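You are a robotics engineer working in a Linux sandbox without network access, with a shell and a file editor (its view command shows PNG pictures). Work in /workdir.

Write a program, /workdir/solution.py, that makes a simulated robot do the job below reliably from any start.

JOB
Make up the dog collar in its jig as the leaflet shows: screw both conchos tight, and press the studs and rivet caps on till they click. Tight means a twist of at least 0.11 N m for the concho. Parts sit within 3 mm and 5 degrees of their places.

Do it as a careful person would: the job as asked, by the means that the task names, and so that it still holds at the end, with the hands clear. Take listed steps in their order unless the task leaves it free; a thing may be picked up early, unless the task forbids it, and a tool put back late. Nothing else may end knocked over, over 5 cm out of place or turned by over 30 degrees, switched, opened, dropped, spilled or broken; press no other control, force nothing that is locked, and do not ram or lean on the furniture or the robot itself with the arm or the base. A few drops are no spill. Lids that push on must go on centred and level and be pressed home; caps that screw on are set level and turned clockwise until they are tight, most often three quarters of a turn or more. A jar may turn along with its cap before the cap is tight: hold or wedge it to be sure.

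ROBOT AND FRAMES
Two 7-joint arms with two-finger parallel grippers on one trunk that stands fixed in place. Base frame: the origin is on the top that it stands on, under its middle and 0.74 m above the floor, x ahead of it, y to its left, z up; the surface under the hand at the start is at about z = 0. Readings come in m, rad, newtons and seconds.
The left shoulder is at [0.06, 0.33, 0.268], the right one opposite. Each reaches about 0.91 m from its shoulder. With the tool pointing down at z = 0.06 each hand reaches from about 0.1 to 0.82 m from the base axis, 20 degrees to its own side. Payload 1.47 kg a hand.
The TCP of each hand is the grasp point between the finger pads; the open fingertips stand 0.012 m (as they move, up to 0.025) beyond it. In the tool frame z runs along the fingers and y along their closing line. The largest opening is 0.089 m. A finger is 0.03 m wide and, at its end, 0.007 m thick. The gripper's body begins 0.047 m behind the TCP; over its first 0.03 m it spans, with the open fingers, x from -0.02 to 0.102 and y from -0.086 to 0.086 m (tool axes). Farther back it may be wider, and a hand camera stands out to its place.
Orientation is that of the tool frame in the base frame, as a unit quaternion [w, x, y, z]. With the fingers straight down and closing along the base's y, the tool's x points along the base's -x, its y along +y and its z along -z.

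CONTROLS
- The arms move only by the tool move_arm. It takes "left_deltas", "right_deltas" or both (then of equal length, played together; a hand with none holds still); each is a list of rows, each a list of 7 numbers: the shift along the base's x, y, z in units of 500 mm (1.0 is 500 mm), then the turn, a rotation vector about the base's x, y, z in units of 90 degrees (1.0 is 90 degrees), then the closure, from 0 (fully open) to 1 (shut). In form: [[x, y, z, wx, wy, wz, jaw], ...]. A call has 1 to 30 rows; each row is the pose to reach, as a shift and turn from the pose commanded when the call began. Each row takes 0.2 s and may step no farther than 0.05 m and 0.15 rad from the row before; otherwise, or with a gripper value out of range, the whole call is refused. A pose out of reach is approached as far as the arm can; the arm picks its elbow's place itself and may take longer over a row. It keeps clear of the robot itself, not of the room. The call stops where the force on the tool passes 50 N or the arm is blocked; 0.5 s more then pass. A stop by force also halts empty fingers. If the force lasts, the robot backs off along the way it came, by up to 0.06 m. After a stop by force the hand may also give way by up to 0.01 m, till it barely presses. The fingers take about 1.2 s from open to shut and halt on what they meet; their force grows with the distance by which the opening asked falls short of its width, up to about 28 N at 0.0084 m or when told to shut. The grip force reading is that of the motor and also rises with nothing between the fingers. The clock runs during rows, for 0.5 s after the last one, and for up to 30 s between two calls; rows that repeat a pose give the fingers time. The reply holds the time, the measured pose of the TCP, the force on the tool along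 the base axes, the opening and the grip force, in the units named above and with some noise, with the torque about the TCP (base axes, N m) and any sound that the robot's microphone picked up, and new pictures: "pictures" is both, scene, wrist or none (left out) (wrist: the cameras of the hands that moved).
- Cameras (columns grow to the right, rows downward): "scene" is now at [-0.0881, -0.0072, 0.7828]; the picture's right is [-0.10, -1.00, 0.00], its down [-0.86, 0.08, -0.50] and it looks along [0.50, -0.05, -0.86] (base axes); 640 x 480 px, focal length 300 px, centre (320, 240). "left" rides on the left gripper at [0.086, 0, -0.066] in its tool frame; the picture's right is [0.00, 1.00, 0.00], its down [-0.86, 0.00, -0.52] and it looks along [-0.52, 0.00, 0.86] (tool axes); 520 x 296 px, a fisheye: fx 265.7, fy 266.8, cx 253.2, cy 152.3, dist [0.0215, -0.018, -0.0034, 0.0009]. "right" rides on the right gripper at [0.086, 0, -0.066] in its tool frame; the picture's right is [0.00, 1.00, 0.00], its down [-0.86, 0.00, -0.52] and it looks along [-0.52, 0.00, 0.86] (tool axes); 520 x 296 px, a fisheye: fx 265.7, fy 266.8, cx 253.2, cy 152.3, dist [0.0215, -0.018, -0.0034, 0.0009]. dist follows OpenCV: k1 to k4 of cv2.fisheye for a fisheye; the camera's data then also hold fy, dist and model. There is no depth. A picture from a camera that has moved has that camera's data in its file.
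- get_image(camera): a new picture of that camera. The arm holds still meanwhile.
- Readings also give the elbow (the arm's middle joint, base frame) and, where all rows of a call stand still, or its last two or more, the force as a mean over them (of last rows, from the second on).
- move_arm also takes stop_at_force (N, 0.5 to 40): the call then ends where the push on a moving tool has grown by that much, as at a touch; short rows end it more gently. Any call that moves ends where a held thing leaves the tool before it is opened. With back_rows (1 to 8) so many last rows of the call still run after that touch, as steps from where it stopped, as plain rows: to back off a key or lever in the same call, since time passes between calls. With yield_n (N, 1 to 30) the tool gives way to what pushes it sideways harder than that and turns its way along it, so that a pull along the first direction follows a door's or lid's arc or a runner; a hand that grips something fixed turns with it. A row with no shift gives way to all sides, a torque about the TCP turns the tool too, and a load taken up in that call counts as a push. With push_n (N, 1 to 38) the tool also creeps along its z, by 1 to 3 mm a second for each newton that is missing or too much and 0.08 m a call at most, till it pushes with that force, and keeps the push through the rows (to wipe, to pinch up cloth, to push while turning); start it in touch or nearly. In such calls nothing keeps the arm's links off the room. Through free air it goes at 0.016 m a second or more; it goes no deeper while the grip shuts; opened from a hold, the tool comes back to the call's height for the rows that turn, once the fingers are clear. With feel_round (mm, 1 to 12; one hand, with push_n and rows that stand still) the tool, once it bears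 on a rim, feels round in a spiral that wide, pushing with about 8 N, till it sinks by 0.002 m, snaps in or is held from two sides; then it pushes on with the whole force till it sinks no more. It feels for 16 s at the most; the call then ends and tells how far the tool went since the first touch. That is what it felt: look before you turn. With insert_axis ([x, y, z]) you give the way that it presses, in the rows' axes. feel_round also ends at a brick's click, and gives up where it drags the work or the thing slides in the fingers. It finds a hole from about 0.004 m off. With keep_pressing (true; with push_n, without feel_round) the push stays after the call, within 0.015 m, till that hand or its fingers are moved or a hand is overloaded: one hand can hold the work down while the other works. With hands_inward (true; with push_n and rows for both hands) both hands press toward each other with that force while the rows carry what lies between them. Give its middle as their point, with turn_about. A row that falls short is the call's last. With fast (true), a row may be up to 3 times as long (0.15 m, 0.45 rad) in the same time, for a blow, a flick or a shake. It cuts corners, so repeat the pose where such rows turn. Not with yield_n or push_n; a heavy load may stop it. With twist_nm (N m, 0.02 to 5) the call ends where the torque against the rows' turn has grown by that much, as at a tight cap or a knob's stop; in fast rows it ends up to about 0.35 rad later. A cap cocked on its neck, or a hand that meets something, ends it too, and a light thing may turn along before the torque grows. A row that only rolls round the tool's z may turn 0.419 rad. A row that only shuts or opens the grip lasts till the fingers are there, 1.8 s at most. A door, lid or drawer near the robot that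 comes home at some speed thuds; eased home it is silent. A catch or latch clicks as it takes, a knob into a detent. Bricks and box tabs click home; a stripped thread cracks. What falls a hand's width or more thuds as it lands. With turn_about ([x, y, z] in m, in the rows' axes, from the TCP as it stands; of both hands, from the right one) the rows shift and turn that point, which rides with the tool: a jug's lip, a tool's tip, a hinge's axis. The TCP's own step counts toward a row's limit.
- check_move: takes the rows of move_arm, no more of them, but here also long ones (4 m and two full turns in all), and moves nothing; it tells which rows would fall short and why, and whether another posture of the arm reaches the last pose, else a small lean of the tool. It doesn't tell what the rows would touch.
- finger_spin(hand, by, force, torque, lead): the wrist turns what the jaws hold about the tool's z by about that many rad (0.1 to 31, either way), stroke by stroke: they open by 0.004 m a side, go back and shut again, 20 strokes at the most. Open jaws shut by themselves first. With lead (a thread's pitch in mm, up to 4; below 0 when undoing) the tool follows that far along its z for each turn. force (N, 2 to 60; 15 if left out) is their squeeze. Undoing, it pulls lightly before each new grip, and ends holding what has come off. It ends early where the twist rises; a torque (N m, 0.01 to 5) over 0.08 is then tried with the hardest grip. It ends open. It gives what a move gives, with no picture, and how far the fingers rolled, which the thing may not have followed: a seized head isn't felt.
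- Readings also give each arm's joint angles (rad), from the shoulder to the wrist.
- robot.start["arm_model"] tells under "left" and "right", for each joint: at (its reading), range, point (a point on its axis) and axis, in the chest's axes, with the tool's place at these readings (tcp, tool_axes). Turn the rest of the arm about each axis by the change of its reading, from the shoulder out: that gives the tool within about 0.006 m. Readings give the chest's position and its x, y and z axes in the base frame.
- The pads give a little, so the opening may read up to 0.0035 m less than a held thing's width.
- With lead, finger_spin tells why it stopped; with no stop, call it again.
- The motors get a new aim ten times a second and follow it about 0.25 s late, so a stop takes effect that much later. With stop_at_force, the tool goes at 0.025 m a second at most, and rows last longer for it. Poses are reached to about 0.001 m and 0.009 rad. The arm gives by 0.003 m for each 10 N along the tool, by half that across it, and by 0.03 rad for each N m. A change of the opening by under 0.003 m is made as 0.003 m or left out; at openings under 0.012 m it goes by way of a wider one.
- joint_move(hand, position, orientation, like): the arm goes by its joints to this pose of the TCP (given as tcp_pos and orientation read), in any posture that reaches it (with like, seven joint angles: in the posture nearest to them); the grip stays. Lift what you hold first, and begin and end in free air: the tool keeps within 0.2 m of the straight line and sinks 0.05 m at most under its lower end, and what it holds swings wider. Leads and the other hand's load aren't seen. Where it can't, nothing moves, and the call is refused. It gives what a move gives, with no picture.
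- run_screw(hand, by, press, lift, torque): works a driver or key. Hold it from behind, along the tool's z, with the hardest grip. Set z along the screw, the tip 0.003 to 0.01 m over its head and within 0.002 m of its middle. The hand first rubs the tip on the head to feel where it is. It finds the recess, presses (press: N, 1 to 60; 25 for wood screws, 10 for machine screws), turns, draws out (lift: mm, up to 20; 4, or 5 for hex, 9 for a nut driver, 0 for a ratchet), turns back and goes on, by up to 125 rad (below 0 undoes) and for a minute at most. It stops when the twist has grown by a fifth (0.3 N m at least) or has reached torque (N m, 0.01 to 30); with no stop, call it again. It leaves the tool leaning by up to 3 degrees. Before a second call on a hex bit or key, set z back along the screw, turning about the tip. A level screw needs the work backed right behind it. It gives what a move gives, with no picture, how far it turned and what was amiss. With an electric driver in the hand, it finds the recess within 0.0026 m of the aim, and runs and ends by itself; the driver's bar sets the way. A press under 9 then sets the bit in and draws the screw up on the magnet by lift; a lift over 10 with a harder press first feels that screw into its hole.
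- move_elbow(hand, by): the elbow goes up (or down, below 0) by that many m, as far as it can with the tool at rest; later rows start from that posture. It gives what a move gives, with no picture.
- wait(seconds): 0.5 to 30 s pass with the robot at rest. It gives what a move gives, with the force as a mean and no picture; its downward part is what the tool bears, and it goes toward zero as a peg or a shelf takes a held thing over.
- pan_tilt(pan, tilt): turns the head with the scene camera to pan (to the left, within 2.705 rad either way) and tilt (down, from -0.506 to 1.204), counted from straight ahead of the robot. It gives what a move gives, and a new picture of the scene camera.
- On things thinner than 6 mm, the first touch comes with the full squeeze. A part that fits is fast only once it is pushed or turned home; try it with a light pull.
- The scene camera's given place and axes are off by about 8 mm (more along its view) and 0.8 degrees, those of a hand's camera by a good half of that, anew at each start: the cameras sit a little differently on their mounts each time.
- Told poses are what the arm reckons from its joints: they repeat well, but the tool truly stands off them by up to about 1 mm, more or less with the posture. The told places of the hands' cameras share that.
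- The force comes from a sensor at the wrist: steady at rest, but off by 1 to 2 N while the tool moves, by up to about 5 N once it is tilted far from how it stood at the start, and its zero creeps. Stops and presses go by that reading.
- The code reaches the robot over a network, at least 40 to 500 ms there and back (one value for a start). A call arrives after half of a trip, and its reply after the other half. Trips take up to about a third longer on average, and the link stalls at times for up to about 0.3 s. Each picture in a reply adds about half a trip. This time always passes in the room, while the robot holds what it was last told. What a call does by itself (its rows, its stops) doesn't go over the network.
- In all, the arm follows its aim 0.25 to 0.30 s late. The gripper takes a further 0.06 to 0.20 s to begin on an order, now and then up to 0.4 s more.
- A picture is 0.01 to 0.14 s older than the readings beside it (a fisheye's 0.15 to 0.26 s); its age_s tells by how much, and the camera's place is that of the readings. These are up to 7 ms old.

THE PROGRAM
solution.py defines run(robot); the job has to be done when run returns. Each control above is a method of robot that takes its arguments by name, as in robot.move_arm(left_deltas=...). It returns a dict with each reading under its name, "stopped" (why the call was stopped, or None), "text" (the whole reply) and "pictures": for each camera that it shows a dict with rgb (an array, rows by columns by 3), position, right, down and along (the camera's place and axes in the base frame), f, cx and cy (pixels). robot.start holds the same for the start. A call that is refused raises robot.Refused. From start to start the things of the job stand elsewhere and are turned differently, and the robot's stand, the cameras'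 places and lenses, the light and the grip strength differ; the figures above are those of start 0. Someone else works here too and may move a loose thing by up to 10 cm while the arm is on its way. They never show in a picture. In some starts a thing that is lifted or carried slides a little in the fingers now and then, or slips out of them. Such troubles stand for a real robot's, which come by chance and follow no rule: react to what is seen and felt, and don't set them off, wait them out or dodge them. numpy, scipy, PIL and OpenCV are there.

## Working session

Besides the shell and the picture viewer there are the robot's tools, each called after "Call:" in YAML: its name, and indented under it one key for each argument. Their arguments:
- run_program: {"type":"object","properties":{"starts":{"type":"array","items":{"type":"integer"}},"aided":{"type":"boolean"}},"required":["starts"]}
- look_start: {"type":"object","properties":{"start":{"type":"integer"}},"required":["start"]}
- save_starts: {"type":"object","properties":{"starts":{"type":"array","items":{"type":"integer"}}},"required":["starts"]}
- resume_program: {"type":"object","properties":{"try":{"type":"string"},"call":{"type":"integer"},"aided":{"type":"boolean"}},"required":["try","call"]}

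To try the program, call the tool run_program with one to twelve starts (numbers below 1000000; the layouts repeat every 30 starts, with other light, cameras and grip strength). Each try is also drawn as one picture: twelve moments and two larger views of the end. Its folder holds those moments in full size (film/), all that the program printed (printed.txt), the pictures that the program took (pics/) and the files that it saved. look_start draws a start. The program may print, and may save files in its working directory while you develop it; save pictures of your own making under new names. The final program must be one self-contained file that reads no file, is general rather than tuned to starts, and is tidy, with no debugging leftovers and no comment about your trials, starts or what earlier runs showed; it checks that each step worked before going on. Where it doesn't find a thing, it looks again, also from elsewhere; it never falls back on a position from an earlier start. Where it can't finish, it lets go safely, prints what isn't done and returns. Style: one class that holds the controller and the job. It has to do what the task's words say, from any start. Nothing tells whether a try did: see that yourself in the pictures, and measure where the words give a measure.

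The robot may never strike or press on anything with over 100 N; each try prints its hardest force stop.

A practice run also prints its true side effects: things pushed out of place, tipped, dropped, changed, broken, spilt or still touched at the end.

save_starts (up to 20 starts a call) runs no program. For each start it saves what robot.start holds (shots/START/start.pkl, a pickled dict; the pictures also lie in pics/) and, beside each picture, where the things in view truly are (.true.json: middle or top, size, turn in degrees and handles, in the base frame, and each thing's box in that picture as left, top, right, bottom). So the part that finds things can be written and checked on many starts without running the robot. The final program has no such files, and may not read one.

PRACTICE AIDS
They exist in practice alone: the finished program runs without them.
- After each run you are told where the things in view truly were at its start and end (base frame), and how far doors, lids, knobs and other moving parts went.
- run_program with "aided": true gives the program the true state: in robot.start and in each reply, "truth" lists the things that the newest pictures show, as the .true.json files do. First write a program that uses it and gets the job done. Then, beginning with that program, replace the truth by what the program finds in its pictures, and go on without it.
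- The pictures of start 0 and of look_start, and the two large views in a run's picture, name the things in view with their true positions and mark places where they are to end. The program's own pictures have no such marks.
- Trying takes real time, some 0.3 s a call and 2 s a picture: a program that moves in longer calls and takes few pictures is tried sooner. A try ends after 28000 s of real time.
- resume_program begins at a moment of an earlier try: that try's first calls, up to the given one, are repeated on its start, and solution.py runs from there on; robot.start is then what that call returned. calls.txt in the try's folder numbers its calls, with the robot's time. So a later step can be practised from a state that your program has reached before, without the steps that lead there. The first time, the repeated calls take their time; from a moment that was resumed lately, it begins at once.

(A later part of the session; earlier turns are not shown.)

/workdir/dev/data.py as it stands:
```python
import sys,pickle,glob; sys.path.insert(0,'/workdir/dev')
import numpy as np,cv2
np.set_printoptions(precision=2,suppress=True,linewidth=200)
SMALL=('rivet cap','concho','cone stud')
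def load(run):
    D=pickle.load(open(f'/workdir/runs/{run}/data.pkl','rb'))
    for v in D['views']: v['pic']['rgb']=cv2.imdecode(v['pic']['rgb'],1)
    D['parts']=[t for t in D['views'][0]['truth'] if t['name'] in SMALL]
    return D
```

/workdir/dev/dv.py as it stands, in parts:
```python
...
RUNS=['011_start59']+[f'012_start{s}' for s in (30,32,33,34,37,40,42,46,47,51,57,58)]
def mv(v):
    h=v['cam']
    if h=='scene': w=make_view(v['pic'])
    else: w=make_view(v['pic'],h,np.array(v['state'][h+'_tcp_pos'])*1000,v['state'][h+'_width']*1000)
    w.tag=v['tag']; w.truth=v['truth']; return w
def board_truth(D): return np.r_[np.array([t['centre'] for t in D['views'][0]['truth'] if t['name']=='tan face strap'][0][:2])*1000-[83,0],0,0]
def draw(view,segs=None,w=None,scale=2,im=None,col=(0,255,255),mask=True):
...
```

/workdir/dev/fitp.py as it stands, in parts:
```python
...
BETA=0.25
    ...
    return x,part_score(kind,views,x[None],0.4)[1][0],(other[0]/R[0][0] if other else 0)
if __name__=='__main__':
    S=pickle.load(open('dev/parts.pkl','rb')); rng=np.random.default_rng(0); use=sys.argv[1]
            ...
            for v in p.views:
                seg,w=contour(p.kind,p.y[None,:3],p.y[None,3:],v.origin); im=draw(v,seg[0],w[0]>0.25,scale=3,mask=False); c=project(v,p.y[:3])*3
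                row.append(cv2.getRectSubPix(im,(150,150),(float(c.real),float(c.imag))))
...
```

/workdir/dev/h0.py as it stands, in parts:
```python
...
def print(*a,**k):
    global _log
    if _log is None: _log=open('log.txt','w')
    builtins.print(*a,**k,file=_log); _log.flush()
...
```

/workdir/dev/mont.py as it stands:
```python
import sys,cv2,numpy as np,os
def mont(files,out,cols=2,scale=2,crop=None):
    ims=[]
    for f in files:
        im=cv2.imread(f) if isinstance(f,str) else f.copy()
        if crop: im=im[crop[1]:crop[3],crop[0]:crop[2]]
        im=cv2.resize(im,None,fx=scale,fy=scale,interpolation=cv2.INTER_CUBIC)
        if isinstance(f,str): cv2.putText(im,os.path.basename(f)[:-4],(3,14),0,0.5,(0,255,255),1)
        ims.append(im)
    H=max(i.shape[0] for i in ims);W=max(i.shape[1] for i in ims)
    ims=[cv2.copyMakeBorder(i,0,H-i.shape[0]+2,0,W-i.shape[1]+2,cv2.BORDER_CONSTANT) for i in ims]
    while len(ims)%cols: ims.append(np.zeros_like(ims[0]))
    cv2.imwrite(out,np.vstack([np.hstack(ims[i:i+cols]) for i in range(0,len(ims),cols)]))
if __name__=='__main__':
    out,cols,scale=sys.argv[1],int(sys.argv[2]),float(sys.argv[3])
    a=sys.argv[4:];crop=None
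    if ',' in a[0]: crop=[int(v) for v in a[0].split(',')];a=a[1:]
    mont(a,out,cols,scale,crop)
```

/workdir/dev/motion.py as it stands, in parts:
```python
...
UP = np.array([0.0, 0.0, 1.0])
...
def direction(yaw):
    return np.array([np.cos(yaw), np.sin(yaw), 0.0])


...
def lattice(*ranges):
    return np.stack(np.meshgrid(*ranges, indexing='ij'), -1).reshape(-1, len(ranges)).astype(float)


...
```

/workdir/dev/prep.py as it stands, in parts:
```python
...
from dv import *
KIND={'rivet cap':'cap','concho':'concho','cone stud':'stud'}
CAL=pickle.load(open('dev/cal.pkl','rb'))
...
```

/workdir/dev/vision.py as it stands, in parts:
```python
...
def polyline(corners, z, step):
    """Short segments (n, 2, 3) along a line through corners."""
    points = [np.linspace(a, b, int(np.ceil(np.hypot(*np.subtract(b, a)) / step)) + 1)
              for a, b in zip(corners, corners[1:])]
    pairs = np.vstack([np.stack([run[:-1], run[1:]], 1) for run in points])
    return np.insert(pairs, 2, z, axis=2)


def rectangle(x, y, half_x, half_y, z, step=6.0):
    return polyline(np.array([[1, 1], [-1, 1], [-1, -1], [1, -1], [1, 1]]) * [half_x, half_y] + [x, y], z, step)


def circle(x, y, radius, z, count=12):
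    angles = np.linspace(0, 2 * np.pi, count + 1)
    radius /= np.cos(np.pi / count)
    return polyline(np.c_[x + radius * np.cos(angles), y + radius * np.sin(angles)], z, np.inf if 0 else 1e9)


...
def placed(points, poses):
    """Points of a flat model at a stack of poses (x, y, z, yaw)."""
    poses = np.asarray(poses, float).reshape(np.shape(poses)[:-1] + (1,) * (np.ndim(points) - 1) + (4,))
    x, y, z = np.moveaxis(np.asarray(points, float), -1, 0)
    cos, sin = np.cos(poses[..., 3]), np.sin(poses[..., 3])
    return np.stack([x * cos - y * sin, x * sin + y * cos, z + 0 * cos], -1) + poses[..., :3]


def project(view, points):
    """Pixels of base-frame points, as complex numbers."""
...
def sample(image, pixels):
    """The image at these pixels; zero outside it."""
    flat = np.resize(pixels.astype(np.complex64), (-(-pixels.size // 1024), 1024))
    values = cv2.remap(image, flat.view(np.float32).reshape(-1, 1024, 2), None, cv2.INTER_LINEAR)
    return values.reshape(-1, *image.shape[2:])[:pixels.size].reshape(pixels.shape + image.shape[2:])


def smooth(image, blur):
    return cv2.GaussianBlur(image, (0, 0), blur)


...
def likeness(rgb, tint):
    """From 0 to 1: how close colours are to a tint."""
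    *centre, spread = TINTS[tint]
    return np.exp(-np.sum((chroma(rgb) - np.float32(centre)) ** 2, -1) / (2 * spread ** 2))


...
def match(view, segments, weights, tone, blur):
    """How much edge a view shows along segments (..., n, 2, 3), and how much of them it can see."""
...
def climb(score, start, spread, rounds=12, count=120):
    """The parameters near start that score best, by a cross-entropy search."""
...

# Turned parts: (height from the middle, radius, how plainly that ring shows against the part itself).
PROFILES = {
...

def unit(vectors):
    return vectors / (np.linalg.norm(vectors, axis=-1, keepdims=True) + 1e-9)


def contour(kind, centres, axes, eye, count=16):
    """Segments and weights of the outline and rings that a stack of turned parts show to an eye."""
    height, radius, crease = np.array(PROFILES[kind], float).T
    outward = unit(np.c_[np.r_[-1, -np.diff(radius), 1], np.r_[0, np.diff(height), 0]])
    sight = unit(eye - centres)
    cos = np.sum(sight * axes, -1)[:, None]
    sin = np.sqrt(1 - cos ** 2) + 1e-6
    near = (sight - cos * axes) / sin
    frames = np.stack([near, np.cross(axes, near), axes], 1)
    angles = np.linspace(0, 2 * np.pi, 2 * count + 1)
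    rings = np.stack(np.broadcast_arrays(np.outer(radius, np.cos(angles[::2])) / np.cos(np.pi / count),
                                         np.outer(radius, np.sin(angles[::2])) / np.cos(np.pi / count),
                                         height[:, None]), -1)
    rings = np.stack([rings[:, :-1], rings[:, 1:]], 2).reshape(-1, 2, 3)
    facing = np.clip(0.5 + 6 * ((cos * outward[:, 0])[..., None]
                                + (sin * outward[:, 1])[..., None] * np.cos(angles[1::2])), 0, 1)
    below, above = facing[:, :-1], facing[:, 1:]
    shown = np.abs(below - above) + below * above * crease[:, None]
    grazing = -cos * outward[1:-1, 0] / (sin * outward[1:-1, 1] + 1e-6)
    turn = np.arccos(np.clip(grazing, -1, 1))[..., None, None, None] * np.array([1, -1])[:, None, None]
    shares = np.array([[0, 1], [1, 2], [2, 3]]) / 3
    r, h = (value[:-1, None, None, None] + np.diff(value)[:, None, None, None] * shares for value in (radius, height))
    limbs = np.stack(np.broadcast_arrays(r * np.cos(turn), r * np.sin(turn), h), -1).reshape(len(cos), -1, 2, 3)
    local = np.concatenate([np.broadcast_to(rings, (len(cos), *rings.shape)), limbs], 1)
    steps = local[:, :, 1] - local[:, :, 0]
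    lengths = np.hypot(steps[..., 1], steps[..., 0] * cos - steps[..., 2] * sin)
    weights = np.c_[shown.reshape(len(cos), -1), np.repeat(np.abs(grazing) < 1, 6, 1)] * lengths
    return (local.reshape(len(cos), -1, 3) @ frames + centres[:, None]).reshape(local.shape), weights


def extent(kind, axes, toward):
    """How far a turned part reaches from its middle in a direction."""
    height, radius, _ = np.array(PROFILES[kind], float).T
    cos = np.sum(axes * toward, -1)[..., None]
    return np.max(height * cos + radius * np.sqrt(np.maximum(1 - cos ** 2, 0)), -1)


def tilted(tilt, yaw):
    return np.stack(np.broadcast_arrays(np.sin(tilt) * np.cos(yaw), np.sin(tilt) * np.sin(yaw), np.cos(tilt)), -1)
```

View /workdir/view/a.png

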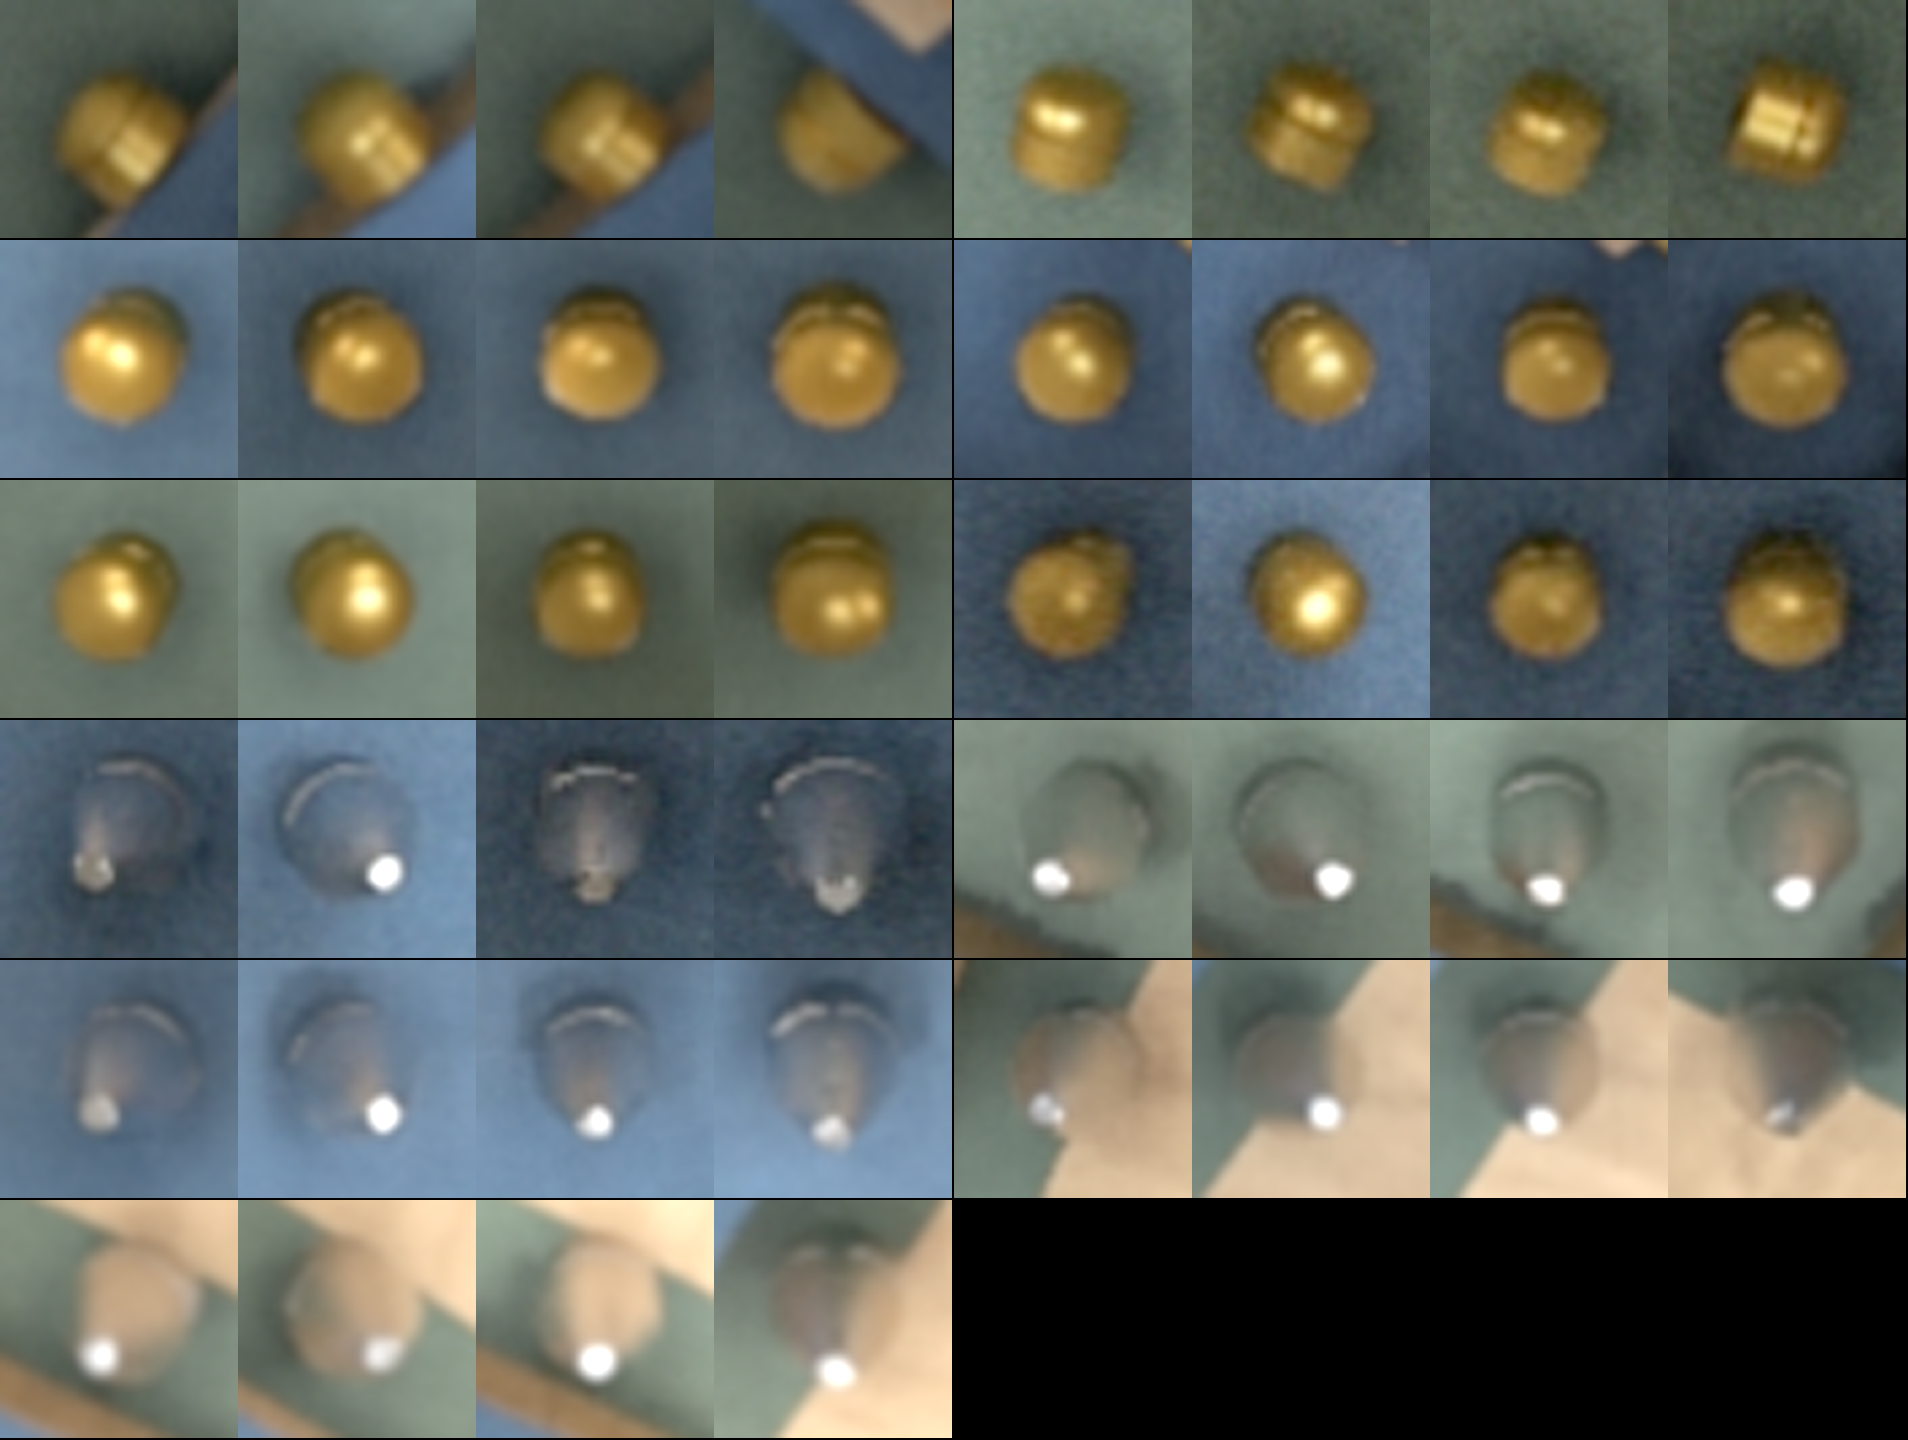

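```bash
cd /workdir && python3 - <<'E'
s=open('dev/vision.py').read()
a=s.index("# Turned parts"); b=s.index("def unit")
s=s[:a]+'''# Rings of the turned parts, bore first: height from the middle, radius, weight as a crease, weight as a spot.
PROFILES = {
    'stud': [(-9, 3, 0, 1), (-9, 6.8, 0.7, 0), (-2.5, 6.8, 0.4, 0), (-1, 6.8, 0, 0), (9, 1.4, 0, 2)],
    'cap': [(-6, 3, 0, 1.5), (-6, 6.3, 0.7, 0), (0.5, 6.3, 0.3, 0), (2.5, 6.1, 0, 0), (4.6, 4.4, 0, 0), (5.9, 1.6, 0, 0)],
    'concho': [(-7, 3.2, 0, 1.5), (-7, 12.5, 0.7, 0), (1.7, 12.5, 0.7, 0), (3.8, 6.6, 1, 0), (6.6, 3, 0, 0)],
    'spool': [(-22, 18.5, 0, 0), (22, 18.5, 1, 0), (22, 7, 1, 0)]}
RESTING_TILTS = {'stud': (0, 90, 119), 'cap': (0, 89), 'concho': (0, 90, 164, 180), 'spool': (0,)}


'''+s[b:]
s=s.replace("height, radius, crease = np.array(PROFILES[kind], float).T","height, radius, crease, spot = np.array(PROFILES[kind], float).T")
s=s.replace("height, radius, _ = np.array(PROFILES[kind], float).T","height, radius, _, _ = np.array(PROFILES[kind], float).T")
s=s.replace("    shown = np.abs(below - above) + below * above * crease[:, None]\n","""    shown = np.abs(below - above) + below * above * crease[:, None]
    spots = np.where(height[:, None] < 0, below, above) * spot[:, None] * np.abs(cos[..., None])
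""")
s=s.replace("""    return (local.reshape(len(cos), -1, 3) @ frames + centres[:, None]).reshape(local.shape), weights
""","""    segments = (local.reshape(len(cos), -1, 3) @ frames + centres[:, None]).reshape(local.shape)
    marked = np.flatnonzero(np.repeat(spot, count))
    return (segments, weights), (segments[:, marked], spots.reshape(len(cos), -1)[:, marked] * lengths[:, marked])
""")
open('dev/vision.py','w').write(s)
s=open('dev/fitp.py').read()
a=s.index("BETA="); b=s.index("if __name__")
s=s[:a]+'''BETA=0.25; LAM=4; GP=2
def part_score(kind,views,poses,blur,count=16):
    axes=unit(poses[:,3:]); total=0
    for v in views:
        outline,spots=contour(kind,poses[:,:3],axes,v.origin,count)
        total=total+np.array(match(v,*outline,None,blur))+(match(v,*spots,'bright',blur) if spots[1].size else 0)
    found,seen=total
    return (found-BETA*seen)/len(views),found/(seen+1e-6)
def fit_part(kind,views,guess,reach,grounds,K=5):
    rest=np.radians(RESTING_TILTS[kind])
    tilts=np.r_[rest,np.radians({'stud':[45,150],'cap':[45,135,180],'concho':[33,60,130],'spool':[]}[kind])]
    axes=np.vstack([tilted(t,np.linspace(0,2*np.pi,1+int(18*np.sin(t)),endpoint=False)) for t in tilts])
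    steps=np.arange(-reach,reach+1,2.)
    G=lattice(guess[0]+steps,guess[1]+steps,grounds,np.arange(len(axes))); A=axes[G[:,3].astype(int)]
    poses=np.c_[G[:,:2],G[:,2]+extent(kind,A,-UP),A]
    def f(P,blur,count=16):
        a=unit(P[:,3:]); low=P[:,2]-extent(kind,a,-UP)
        off=np.abs(low[:,None]-grounds).min(1); lean=np.abs(np.arccos(a[:,2:])-rest).min(1)
        return part_score(kind,views,P,blur,count)[0]-GP*np.maximum(off-0.5,0)**2-LAM*np.minimum(lean/0.15,1)-20*(np.linalg.norm(P[:,3:],axis=1)-1)**2
    s=np.concatenate([f(c,1.0,10) for c in np.array_split(poses,1+len(poses)//1000)])
    R=[]
    for _ in range(K):
        x=poses[np.argmax(s)]; s[(A@x[3:]>0.85)&(np.linalg.norm(poses[:,:3]-x[:3],axis=1)<5)]=-np.inf
        x=climb(lambda P:f(P,0.6),x,[1,1,.5,.1,.1,.06],7,50); R.append((f(x[None],0.4)[0],x))
    R.sort(key=lambda r:-r[0]); x=climb(lambda P:f(P,0.4),R[0][1],[.3,.3,.3,.04,.04,.04],7,80); x[3:]=unit(x[3:])
    other=[r[0] for r in R if unit(r[1][3:])@x[3:]<0.85]
    return x,part_score(kind,views,x[None],0.4)[1][0],(other[0]/R[0][0] if other else 0)
'''+s[b:]
s=s.replace("v.origin); im","v.origin)[0]; im").replace("p.r>0.9","p.r>0.85")
open('dev/fitp.py','w').write(s)
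E
export OMP_NUM_THREADS=1 OPENBLAS_NUM_THREADS=1; python3 dev/fitp.py abcd > /tmp/o1; python3 dev/fitp.py cd > /tmp/o2 & python3 dev/fitp.py abd > /tmp/o3; wait; tail -n 30 /tmp/o1 /tmp/o2 /tmp/o3
```

```text
==> /tmp/o1 <==
30 0 cap 0 te 0 ae 177 [-0.75 -0.76  0.33] q 1.07 r 0.57 4
30 1 cap 0 te 0 ae 176 [-0.2   0.67  0.85] q 1.13 r 0.70 4
32 0 cap 0 te 0 ae 178 [ 0.12 -0.14  0.56] q 1.04 r 0.61 4
32 1 cap 0 te 1 ae 176 [0.42 0.56 0.81] q 1.01 r 0.56 4
32 4 stud 90 te 29 ae 31 [-2.44  1.47 -0.67] q 0.68 r 0.51 3
32 7 stud 118 te -2 ae 13 [ 0.08  0.02 -0.56] q 0.53 r 0.40 4
33 0 cap 0 te 0 ae 176 [ 0.43 -0.08  0.39] q 1.01 r 0.58 4
33 1 cap 0 te 0 ae 175 [0.55 0.19 0.63] q 0.99 r 0.66 4
34 0 cap 0 te 0 ae 177 [-0.39 -0.04  0.5 ] q 1.03 r 0.57 4
34 1 cap 0 te 0 ae 177 [0.33 0.04 0.81] q 1.04 r 0.68 4
37 0 cap 0 te 0 ae 144 [0.37 0.11 0.71] q 0.78 r 0.81 4
37 1 cap 0 te 0 ae 176 [-0.94  0.03  0.83] q 0.97 r 0.62 4
37 8 stud 0 te 1 ae 17 [-0.76  0.42 -0.1 ] q 0.47 r 0.11 4
40 0 cap 0 te 0 ae 179 [0.03 0.37 0.55] q 0.97 r 0.64 4
40 1 cap 0 te 0 ae 179 [0.03 0.6  0.52] q 1.01 r 0.61 4
42 0 cap 0 te 0 ae 177 [-0.46  0.67  0.53] q 0.93 r 0.68 4
42 1 cap 88 te 1 ae 90 [-0.16  0.76  1.23] q 0.74 r 0.81 4
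46 0 cap 0 te 1 ae 174 [ 0.26 -0.25  0.91] q 0.89 r 0.69 4
46 1 cap 0 te 0 ae 178 [0.44 0.44 0.88] q 1.00 r 0.65 4
47 0 cap 0 te 0 ae 143 [-0.76 -0.32  0.68] q 1.08 r 0.89 4
47 1 cap 0 te 0 ae 173 [ 0.93 -0.55 -0.17] q 1.00 r 0.55 4
51 0 cap 0 te 0 ae 178 [0.03 0.22 0.45] q 1.12 r 0.63 4
51 1 cap 0 te 0 ae 176 [-0.55  0.2   0.68] q 1.02 r 0.57 4
57 0 cap 0 te 0 ae 143 [-0.11 -0.18  0.33] q 0.98 r 0.74 4
58 0 cap 0 te 0 ae 178 [ 0.06 -0.01  0.63] q 1.03 r 0.63 4
58 1 cap 0 te 0 ae 176 [ 0.4  -0.4   0.51] q 0.98 r 0.67 4
stud 77 [-0.09  0.06  0.4  -0.08  0.69  0.32] [0.69 0.59 0.44 3.63 0.1  0.1 ] [-2.44 -1.64 -0.72 -4.67  0.47  0.05] [ 2.08  1.58  1.27 29.12  1.05  0.54]
cap 26 [-0.03  0.14  0.64  0.21  0.99  0.66] [0.45 0.4  0.27 0.36 0.09 0.08] [-0.94 -0.76 -0.17  0.01  0.74  0.55] [0.93 0.76 1.23 1.38 1.13 0.89]
concho 26 [0.27 0.05 0.12 0.35 0.98 0.38] [0.82 0.47 0.38 1.46 0.11 0.12] [-1.28 -0.65 -0.84 -2.65  0.69  0.  ] [2.78 0.84 0.82 2.   1.17 0.7 ]
0.44174426840257275

==> /tmp/o2 <==
32 4 stud 90 te -17 ae 50 [ 0.4  -1.22  1.45] q 1.01 r 0.90 1
42 1 cap 88 te -49 ae 116 [-1.43 -0.36  3.58] q 0.81 r 0.93 2
47 0 cap 0 te 0 ae 0 [-0.5  -0.39  0.47] q 1.09 r 0.90 2
47 9 stud 90 te 0 ae 119 [-2.99  1.42 -0.58] q 0.39 r 0.97 2
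57 0 cap 0 te 0 ae 0 [-0.12 -0.14  0.4 ] q 0.99 r 0.87 2
58 0 cap 0 te 0 ae 0 [ 0.29 -0.36  1.11] q 1.08 r 0.86 2
stud 77 [-0.06  0.03  0.54 -0.99  0.73  0.5 ] [0.73 0.59 0.51 2.64 0.13 0.15] [ -2.99  -1.28  -1.05 -16.65   0.39   0.17] [1.96 1.5  1.92 3.89 1.04 0.97]
cap 26 [-0.1   0.04  0.77 -1.67  1.    0.72] [0.52 0.4  0.64 9.46 0.09 0.09] [ -1.43  -0.86   0.05 -48.91   0.8    0.58] [0.79 0.87 3.58 2.16 1.13 0.93]
concho 26 [0.31 0.1  0.19 0.31 0.98 0.39] [0.77 0.5  0.37 1.64 0.12 0.08] [-1.01 -0.85 -0.75 -3.39  0.7   0.26] [2.91 0.89 0.98 2.71 1.16 0.61]
0.23713702933732853

==> /tmp/o3 <==
32 4 stud 90 te -0 ae 32 [-2.41  0.61  0.26] q 0.70 r 0.93 2
42 1 cap 88 te 1 ae 0 [-0.07  0.85  1.37] q 0.70 r 0.85 3
47 0 cap 0 te 0 ae 0 [-0.87 -0.25  0.78] q 1.09 r 0.89 3
stud 77 [-0.1   0.09  0.34 -0.2   0.7   0.36] [0.68 0.57 0.4  1.35 0.11 0.14] [-2.41 -1.13 -0.77 -4.1   0.44  0.11] [2.11 1.7  0.93 3.83 1.07 0.93]
cap 26 [-0.04  0.16  0.58  0.23  1.    0.66] [0.48 0.43 0.3  0.33 0.09 0.09] [-1.03 -0.76 -0.27  0.01  0.7   0.53] [0.97 0.85 1.37 0.99 1.14 0.89]
concho 26 [0.26 0.02 0.16 0.29 1.   0.38] [0.82 0.48 0.41 1.48 0.11 0.11] [-1.4  -0.68 -0.73 -2.69  0.71  0.18] [2.73 0.85 0.97 2.42 1.18 0.74]
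0.3432080505430236
```

View /workdir/view/a_abd.png

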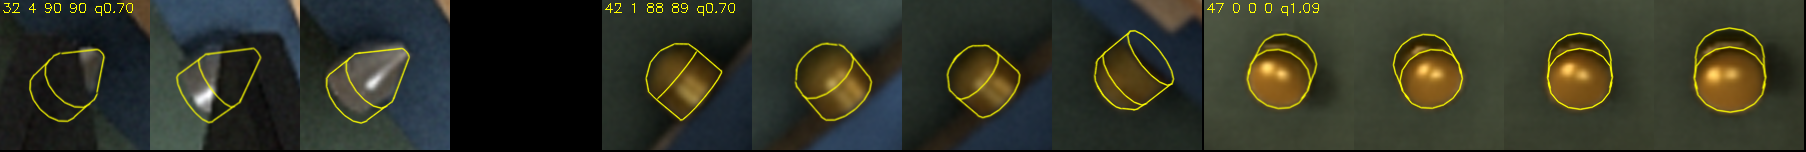

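```bash
cd /workdir && grep part4 runs/012_start32/log.txt; cat > /tmp/a.py <<'E'
import sys,time; sys.path.insert(0,'dev')
from dv import *
D=load('012_start32')
for v in D['views']:
    if v['tag'].startswith('part4'): print([t for t in v['truth'] if t['name']=='cone stud' and np.linalg.norm(np.subtract(t['centre'],D['parts'][4]['centre']))<0.02])
# where do parts lie, in the board frame
import json,glob
P=[]
for s in range(30):
    T=json.load(open(glob.glob(f'/workdir/shots/{s}/pics/*scene*.true.json')[0]))
    T=T if isinstance(T,list) else T.get('things',T)
    A={}
    for f in glob.glob(f'/workdir/shots/{s}/pics/*.true.json'):
        T=json.load(open(f)); T=T if isinstance(T,list) else T.get('things',T)
        for t in T: A[t['name'],tuple(t['centre'])]=t
    b=[np.array(t['centre'][:2])*1000-[83,0] for t in A.values() if t['name']=='tan face strap'][0]
    Q=[np.array(t['centre'][:2])*1000 for t in A.values() if t['name'] in SMALL]
    P+=[np.r_[q-b,q] for q in Q]
P=np.array(P); print(len(P),P.min(0),P.max(0))
im=np.full((500,1100,3),255,np.uint8); cv2.rectangle(im,(550-330,300-117),(550+330,300+117),(255,0,0))
for p in P: cv2.circle(im,(int(550-p[1]),int(300-p[0])),3,(0,0,0),-1)
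cv2.imwrite('view/a.png',im)
E
python3 /tmp/a.py
```

```text
part4a left [225. 208.  97.] 168.8 [ 0.64 -0.85 -0.    3.11 -0.01  0.88  0.12] [-0.3 -0.   0.5] 
part4b left [270. 286.  97.] 170.6 [ 0.36 -0.8  -0.21  3.08 -0.2   0.86 -0.18] [-0.2  0.3  0.1] 
part4c left [248. 247.  97.] 172.1 [ 0.49 -0.86 -0.1   3.11 -0.1   0.88 -0.04] [-0.2  0.2 -0.2] 
[{'name': 'cone stud', 'centre': [0.213, 0.267, 0.019], 'size': [0.014, 0.014, 0.018], 'yaw': -79.0, 'tilt': 90, 'foot_top_z': [0.012, 0.026]}]
[{'name': 'cone stud', 'centre': [0.213, 0.267, 0.019], 'size': [0.014, 0.014, 0.018], 'yaw': -79.0, 'tilt': 90, 'foot_top_z': [0.012, 0.026]}]
[{'name': 'cone stud', 'centre': [0.213, 0.267, 0.019], 'size': [0.014, 0.014, 0.018], 'yaw': -79.0, 'tilt': 90, 'foot_top_z': [0.012, 0.026]}]
300 [ -79. -395.  213. -494.] [181. 351. 507. 346.]
```

View /workdir/view/a.png

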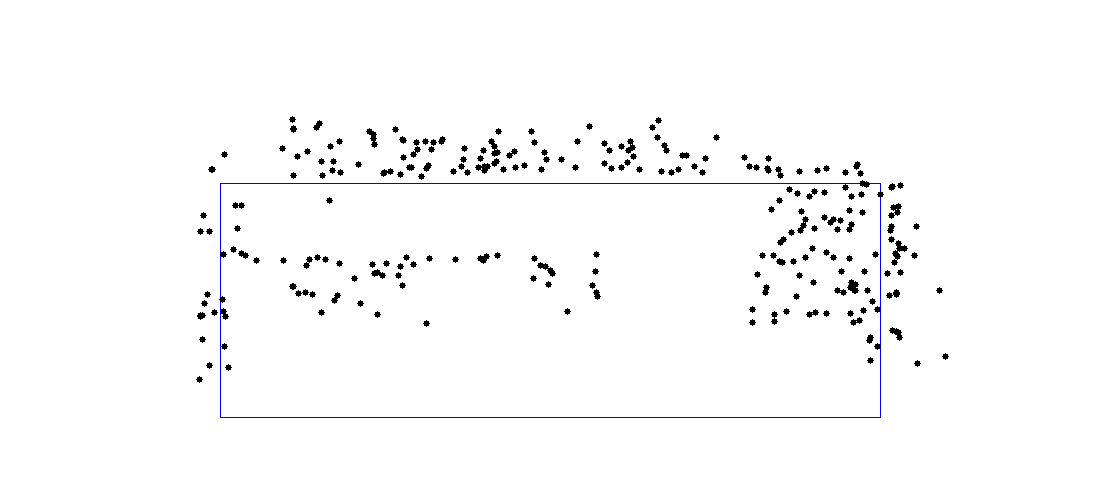

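```bash
cd /workdir && cat > /tmp/a.py <<'E'
import sys,time; sys.path.insert(0,'dev')
from dv import *
import glob,json
ims=[]
def tent_model():
    foot=polyline([(-79.5,210),(-79.5,-210)],0,15)
    side=np.linspace([-79.5,-210,0],[0,-210,265],12); side=np.stack([side[:-1],side[1:]],1)
    ridge=polyline([(0,-210),(0,210)],265,30)
    return np.vstack([foot,side,ridge,side[:,::-1]*[1,-1,1]])
T=tent_model(); B=rectangle(0,0,117.5,330,12,15)
for run in RUNS:
    D=load(run); b=board_truth(D); v=mv(D['views'][0]); t=[t for t in v.truth if 'leaflet' in t['name']][0]; tt=np.r_[np.array(t['centre'][:2])*1000,0,np.radians(t['yaw']+90)]
    t0=time.time()
    G=lattice(np.arange(150,500,12.),np.arange(-300,300,12.),[0],np.arange(-.4,.41,.04))
    f=lambda P,bl=3:match(v,placed(B,P),1.0,'board',bl)[0]
    x=G[np.argmax(np.concatenate([f(g) for g in np.array_split(G,20)]))]; x=climb(lambda P:f(P,1),x,[6,6,0,.02]); q=np.divide(*match(v,placed(B,x),1.,'board',1))
    G=lattice(x[0]+np.arange(150,450,12.),np.arange(-300,300,12.),[0],np.arange(-.4,.41,.04))
    g=lambda P,bl=3:match(v,placed(T,P),1.0,'paper',bl)[0]
    y=G[np.argmax(np.concatenate([g(k) for k in np.array_split(G,20)]))]; y=climb(lambda P:g(P,1),y,[6,6,0,.02]); q2=np.divide(*match(v,placed(T,y),1.,'paper',1))
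    print(run[-2:],(x-b)*[1,1,1,1000],'%.2f'%q,(y-tt)*[1,1,1,1000],'%.2f'%q2,'rel',(y-tt-x+b)[:2],'%.1fs'%(time.time()-t0))
    im=draw(v,np.vstack([placed(B,x),placed(T,y)]),scale=1); im=draw(v,placed(T,tt),scale=1,im=im,col=(0,0,255)); ims.append(im[30:330,100:540])
    if len(ims)<3: ims.append(cv2.cvtColor((255*likeness(v.rgb,'paper')).astype(np.uint8),8)[30:330,100:540])
mont(ims[:8],'view/a.png',4,1.05)
E
python3 /tmp/a.py
```

```text
Traceback (most recent call last):
  File "/tmp/a.py", line 12, in <module>
    D=load(run); b=board_truth(D); v=mv(D['views'][0]); t=[t for t in v.truth if 'leaflet' in t['name']][0]; tt=np.r_[np.array(t['centre'][:2])*1000,0,np.radians(t['yaw']+90)]
                                                          ~~~~~~~~~~~~~~~~~~~~~~~~~~~~~~~~~~~~~~~~~~~~~~^^^
IndexError: list index out of range
```

View /workdir/view/a.png

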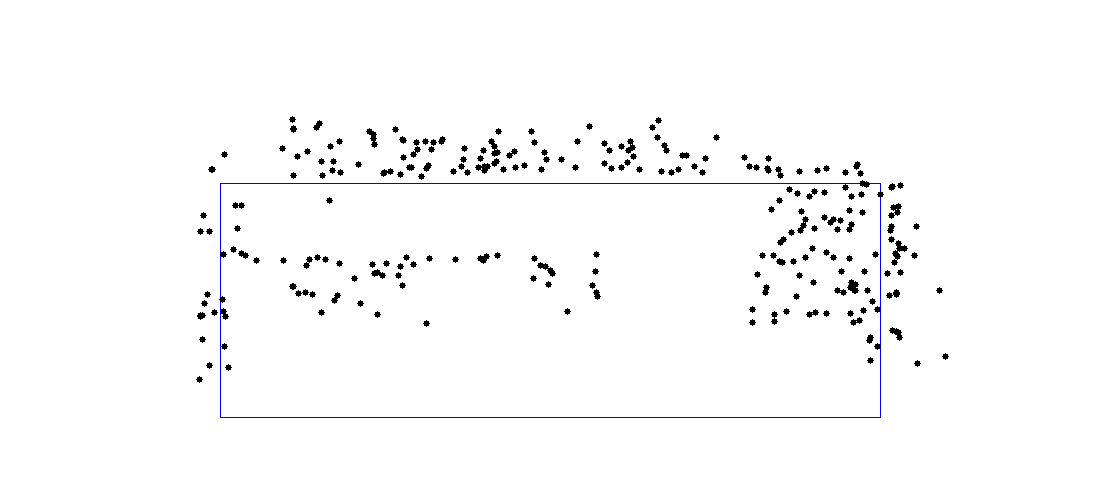

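```bash
cd /workdir && cat >> dev/dv.py <<'E'
def tent_truth(D):
    for v in [dict(truth=D['start_truth'])]+D['views']:
        for t in v['truth']:
            if 'leaflet' in t['name']: return np.r_[np.array(t['centre'][:2])*1000,0,np.radians(t['yaw']+90)]
    return np.r_[600.,0,0,0]
E
sed -i "s/t=\[t for t in v.truth if 'leaflet' in t\['name'\]\]\[0\]; tt=.*/tt=tent_truth(D)/" /tmp/a.py; python3 /tmp/a.py
```

```text
59 [-2.73  2.23  0.    4.47] 0.99 [ -8.98   1.67   0.   -13.32] 0.91 rel [-6.26 -0.57] 1.3s
30 [86.27  9.11  0.   -5.63] 0.65 [20.93  7.54  0.   -3.98] 0.88 rel [-65.34  -1.58] 1.1s
32 [ 3.35 -3.57  0.   -1.21] 0.85 [ 3.95 -4.37  0.    4.53] 0.87 rel [ 0.6 -0.8] 1.0s
33 [6.26 5.24 0.   3.84] 0.89 [ 7.11  6.97  0.   -2.54] 0.77 rel [0.85 1.73] 1.0s
34 [-6.71  4.78  0.    3.62] 1.05 [-6.    4.55  0.   11.12] 0.87 rel [ 0.72 -0.24] 1.0s
37 [ 2.54 -5.15  0.    1.57] 0.55 [-103.86 -135.48    0.      1.54] 0.71 rel [-106.4  -130.34] 1.0s
40 [ 1.78 -4.52  0.    9.88] 0.85 [-83.63  30.88   0.   -53.76] 0.77 rel [-85.41  35.4 ] 0.9s
42 [97.3   0.38  0.   10.24] 0.67 [33.45  1.96  0.   10.23] 0.99 rel [-63.85   1.59] 0.9s
46 [ 7.77 -0.48  0.   -9.58] 0.82 [-93.22  28.43   0.    52.65] 0.82 rel [-100.99   28.91] 0.9s
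47 [-2.55  5.46  0.    2.57] 0.98 [-4.04  5.88  0.   -2.77] 0.87 rel [-1.5   0.42] 0.9s
51 [11.47  3.53  0.   18.  ] 0.89 [-77.75  42.54   0.   125.65] 0.80 rel [-89.23  39.01] 0.9s
57 [-5.01 -7.61  0.   -5.62] 0.98 [-88.58  24.08   0.     7.57] 0.80 rel [-83.57  31.7 ] 0.8s
58 [80.1  20.22  0.   10.91] 0.60 [18.45 22.16  0.   18.97] 0.69 rel [-61.64   1.94] 0.8s
```

View /workdir/view/a.png

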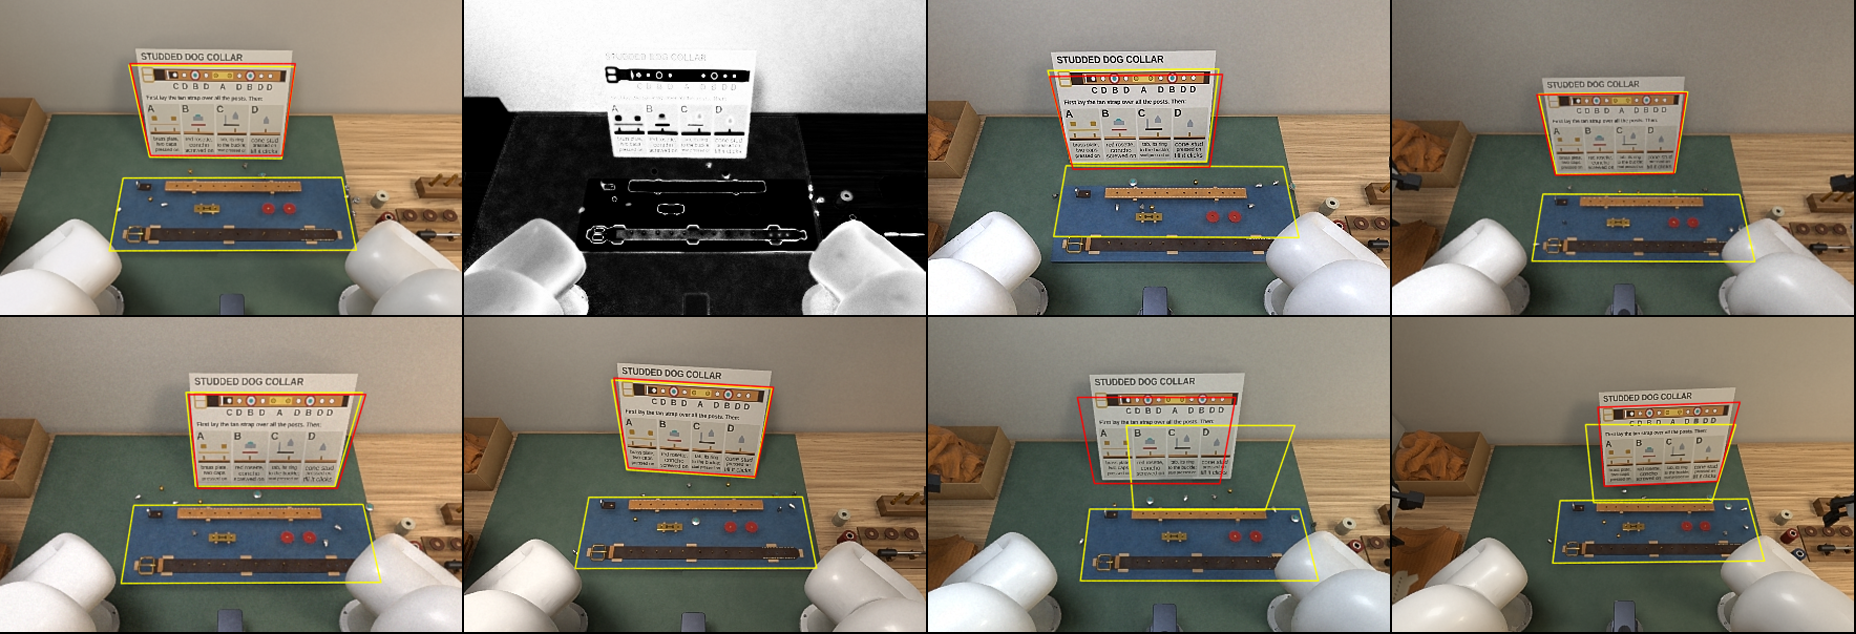

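```bash
cd /workdir && cat >> dev/vision.py <<'E'


def cover(view, outline, poses, tint, depth):
    """How much more of a tint lies inside an outline than outside, at a stack of poses."""
    if tint not in view.cache:
        view.cache[tint] = smooth(likeness(smooth(view.rgb, 0.7), tint) * view.clear, 1.0)
    inward = np.cross(UP, unit(outline[:, 1] - outline[:, 0])) * depth
    bands = outline.mean(1) + np.array([1, 0.35, -0.35, -1])[:, None, None] * inward
    return sample(view.cache[tint], project(view, placed(bands, poses))).mean(-1) @ [0.5, 0.5, -0.5, -0.5]


def scan(score, candidates):
    return np.concatenate([score(batch) for batch in np.array_split(candidates, 1 + len(candidates) // 1000)])
E
cat > /tmp/a.py <<'E'
import sys,time; sys.path.insert(0,'dev')
from dv import *
import glob,json
ims=[]
T=polyline([(60,210),(0,210),(0,-210),(60,-210)],0,15); T[...,2]=T[...,0]/0.6
B=rectangle(0,0,117.5,330,12,20)
def one(v,b,tt,name):
    t0=time.time()
    G=lattice(np.arange(150,500,15.),np.arange(-300,300,15.),[0],np.arange(-.4,.41,.05))
    f=lambda P:cover(v,B,P,'board',22)
    x=G[np.argmax(scan(f,G))]; x=climb(lambda P:cover(v,B,P,'board',8),x,[8,8,0,.03]); q=cover(v,B,x,'board',8)
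    G=lattice(x[0]+np.arange(120,400,15.),np.arange(-300,300,15.),[0],np.arange(-.4,.41,.05))
    y=G[np.argmax(scan(lambda P:cover(v,T,P,'paper',22),G))]; y=climb(lambda P:cover(v,T,P,'paper',8),y,[8,8,0,.03]); q2=cover(v,T,y,'paper',8)
    tt=tt-79.5*np.r_[direction(tt[3]),0]
    print(name,(x-b)*[1,1,1,1000],'%.2f'%q,(y-tt)*[1,1,1,1000],'%.2f'%q2,'rel',(y-tt-x+b)[:2],'%.1fs'%(time.time()-t0))
    im=draw(v,np.vstack([placed(B,x),placed(T,y)]),scale=1); im=draw(v,placed(np.array([[[159,210,265],[159,-210,265.]]]),y),scale=1,im=im,col=(0,0,255)); ims.append(im[30:330,100:540])
for run in RUNS:
    D=load(run); one(mv(D['views'][0]),board_truth(D),tent_truth(D),run[-2:])
mont(ims[:8],'view/a.png',4,1.05)
E
python3 /tmp/a.py
```

```text
59 [-3.26  1.89  0.    3.32] 0.43 [ -9.25   1.62   0.   -12.64] 0.54 rel [-5.99 -0.28] 0.4s
30 [17.16  9.79  0.    3.44] 0.38 [20.88 10.01  0.   -5.5 ] 0.41 rel [3.72 0.23] 0.3s
32 [ 1.78 -3.3   0.   -0.87] 0.38 [ 2.62 -5.17  0.   -0.04] 0.47 rel [ 0.84 -1.87] 0.4s
33 [4.24 5.31 0.   2.29] 0.40 [ 5.69  5.28  0.   -5.99] 0.52 rel [ 1.45 -0.03] 0.4s
34 [-7.72  4.85  0.    2.96] 0.47 [-6.87  3.72  0.    7.28] 0.49 rel [ 0.85 -1.13] 0.4s
37 [ 5.28 -5.12  0.    9.83] 0.24 [ 16.41 -40.07   0.    19.98] 0.38 rel [ 11.13 -34.95] 0.4s
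40 [ 0.13 -4.72  0.    5.09] 0.35 [-1.7  -4.16  0.   -6.63] 0.44 rel [-1.83  0.55] 0.4s
42 [29.44  0.44  0.   11.49] 0.33 [33.28 -1.9   0.   10.01] 0.39 rel [ 3.84 -2.34] 0.4s
46 [  6.55   0.58   0.   -11.49] 0.36 [  1.58  -3.55   0.   -12.75] 0.46 rel [-4.97 -4.13] 0.4s
47 [-2.91  4.91  0.    1.62] 0.43 [-5.04  5.56  0.   -6.67] 0.52 rel [-2.13  0.64] 0.4s
51 [10.36  3.29  0.   16.56] 0.38 [12.16  3.27  0.   12.59] 0.48 rel [ 1.81 -0.02] 0.5s
57 [-5.21 -3.21  0.   -6.31] 0.40 [ -9.86  -3.37   0.   -18.77] 0.55 rel [-4.64 -0.17] 0.4s
58 [80.94 16.47  0.    5.88] 0.28 [17.75  7.65  0.   17.62] 0.47 rel [-63.19  -8.82] 0.4s
```

View /workdir/view/a.png

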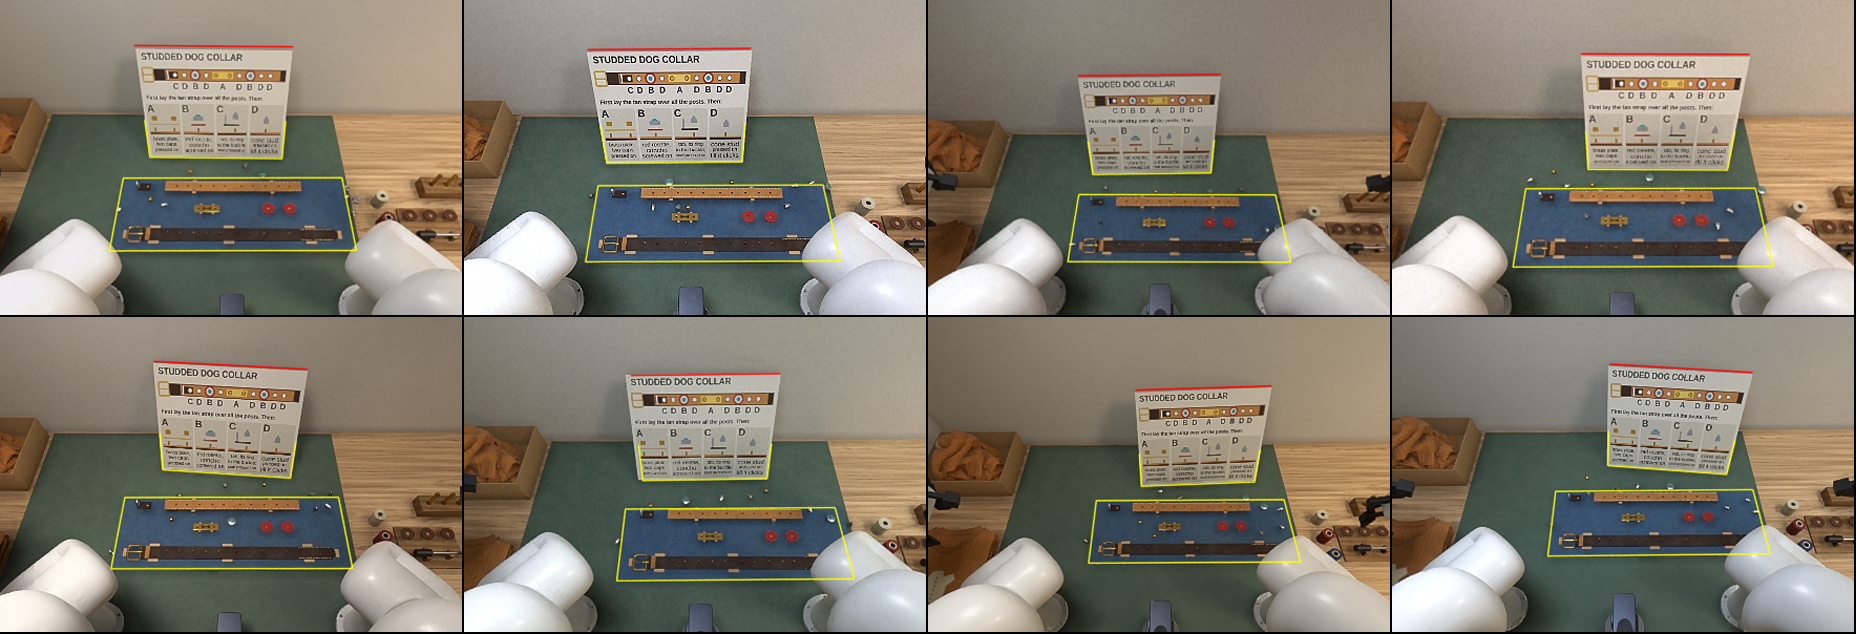

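```bash
cd /workdir && P=runs/007_start18/pics; python3 dev/mont.py view/a.png 3 1.22 $P/010_right.png $P/014_right.png $P/024_right.png $P/027_right.png $P/035_right.png $P/046_right.png $P/058_right.png $P/069_right.png $P/081_right.png $P/092_right.png $P/103_right.png $P/120_right.png
```

```text
(no output)
```

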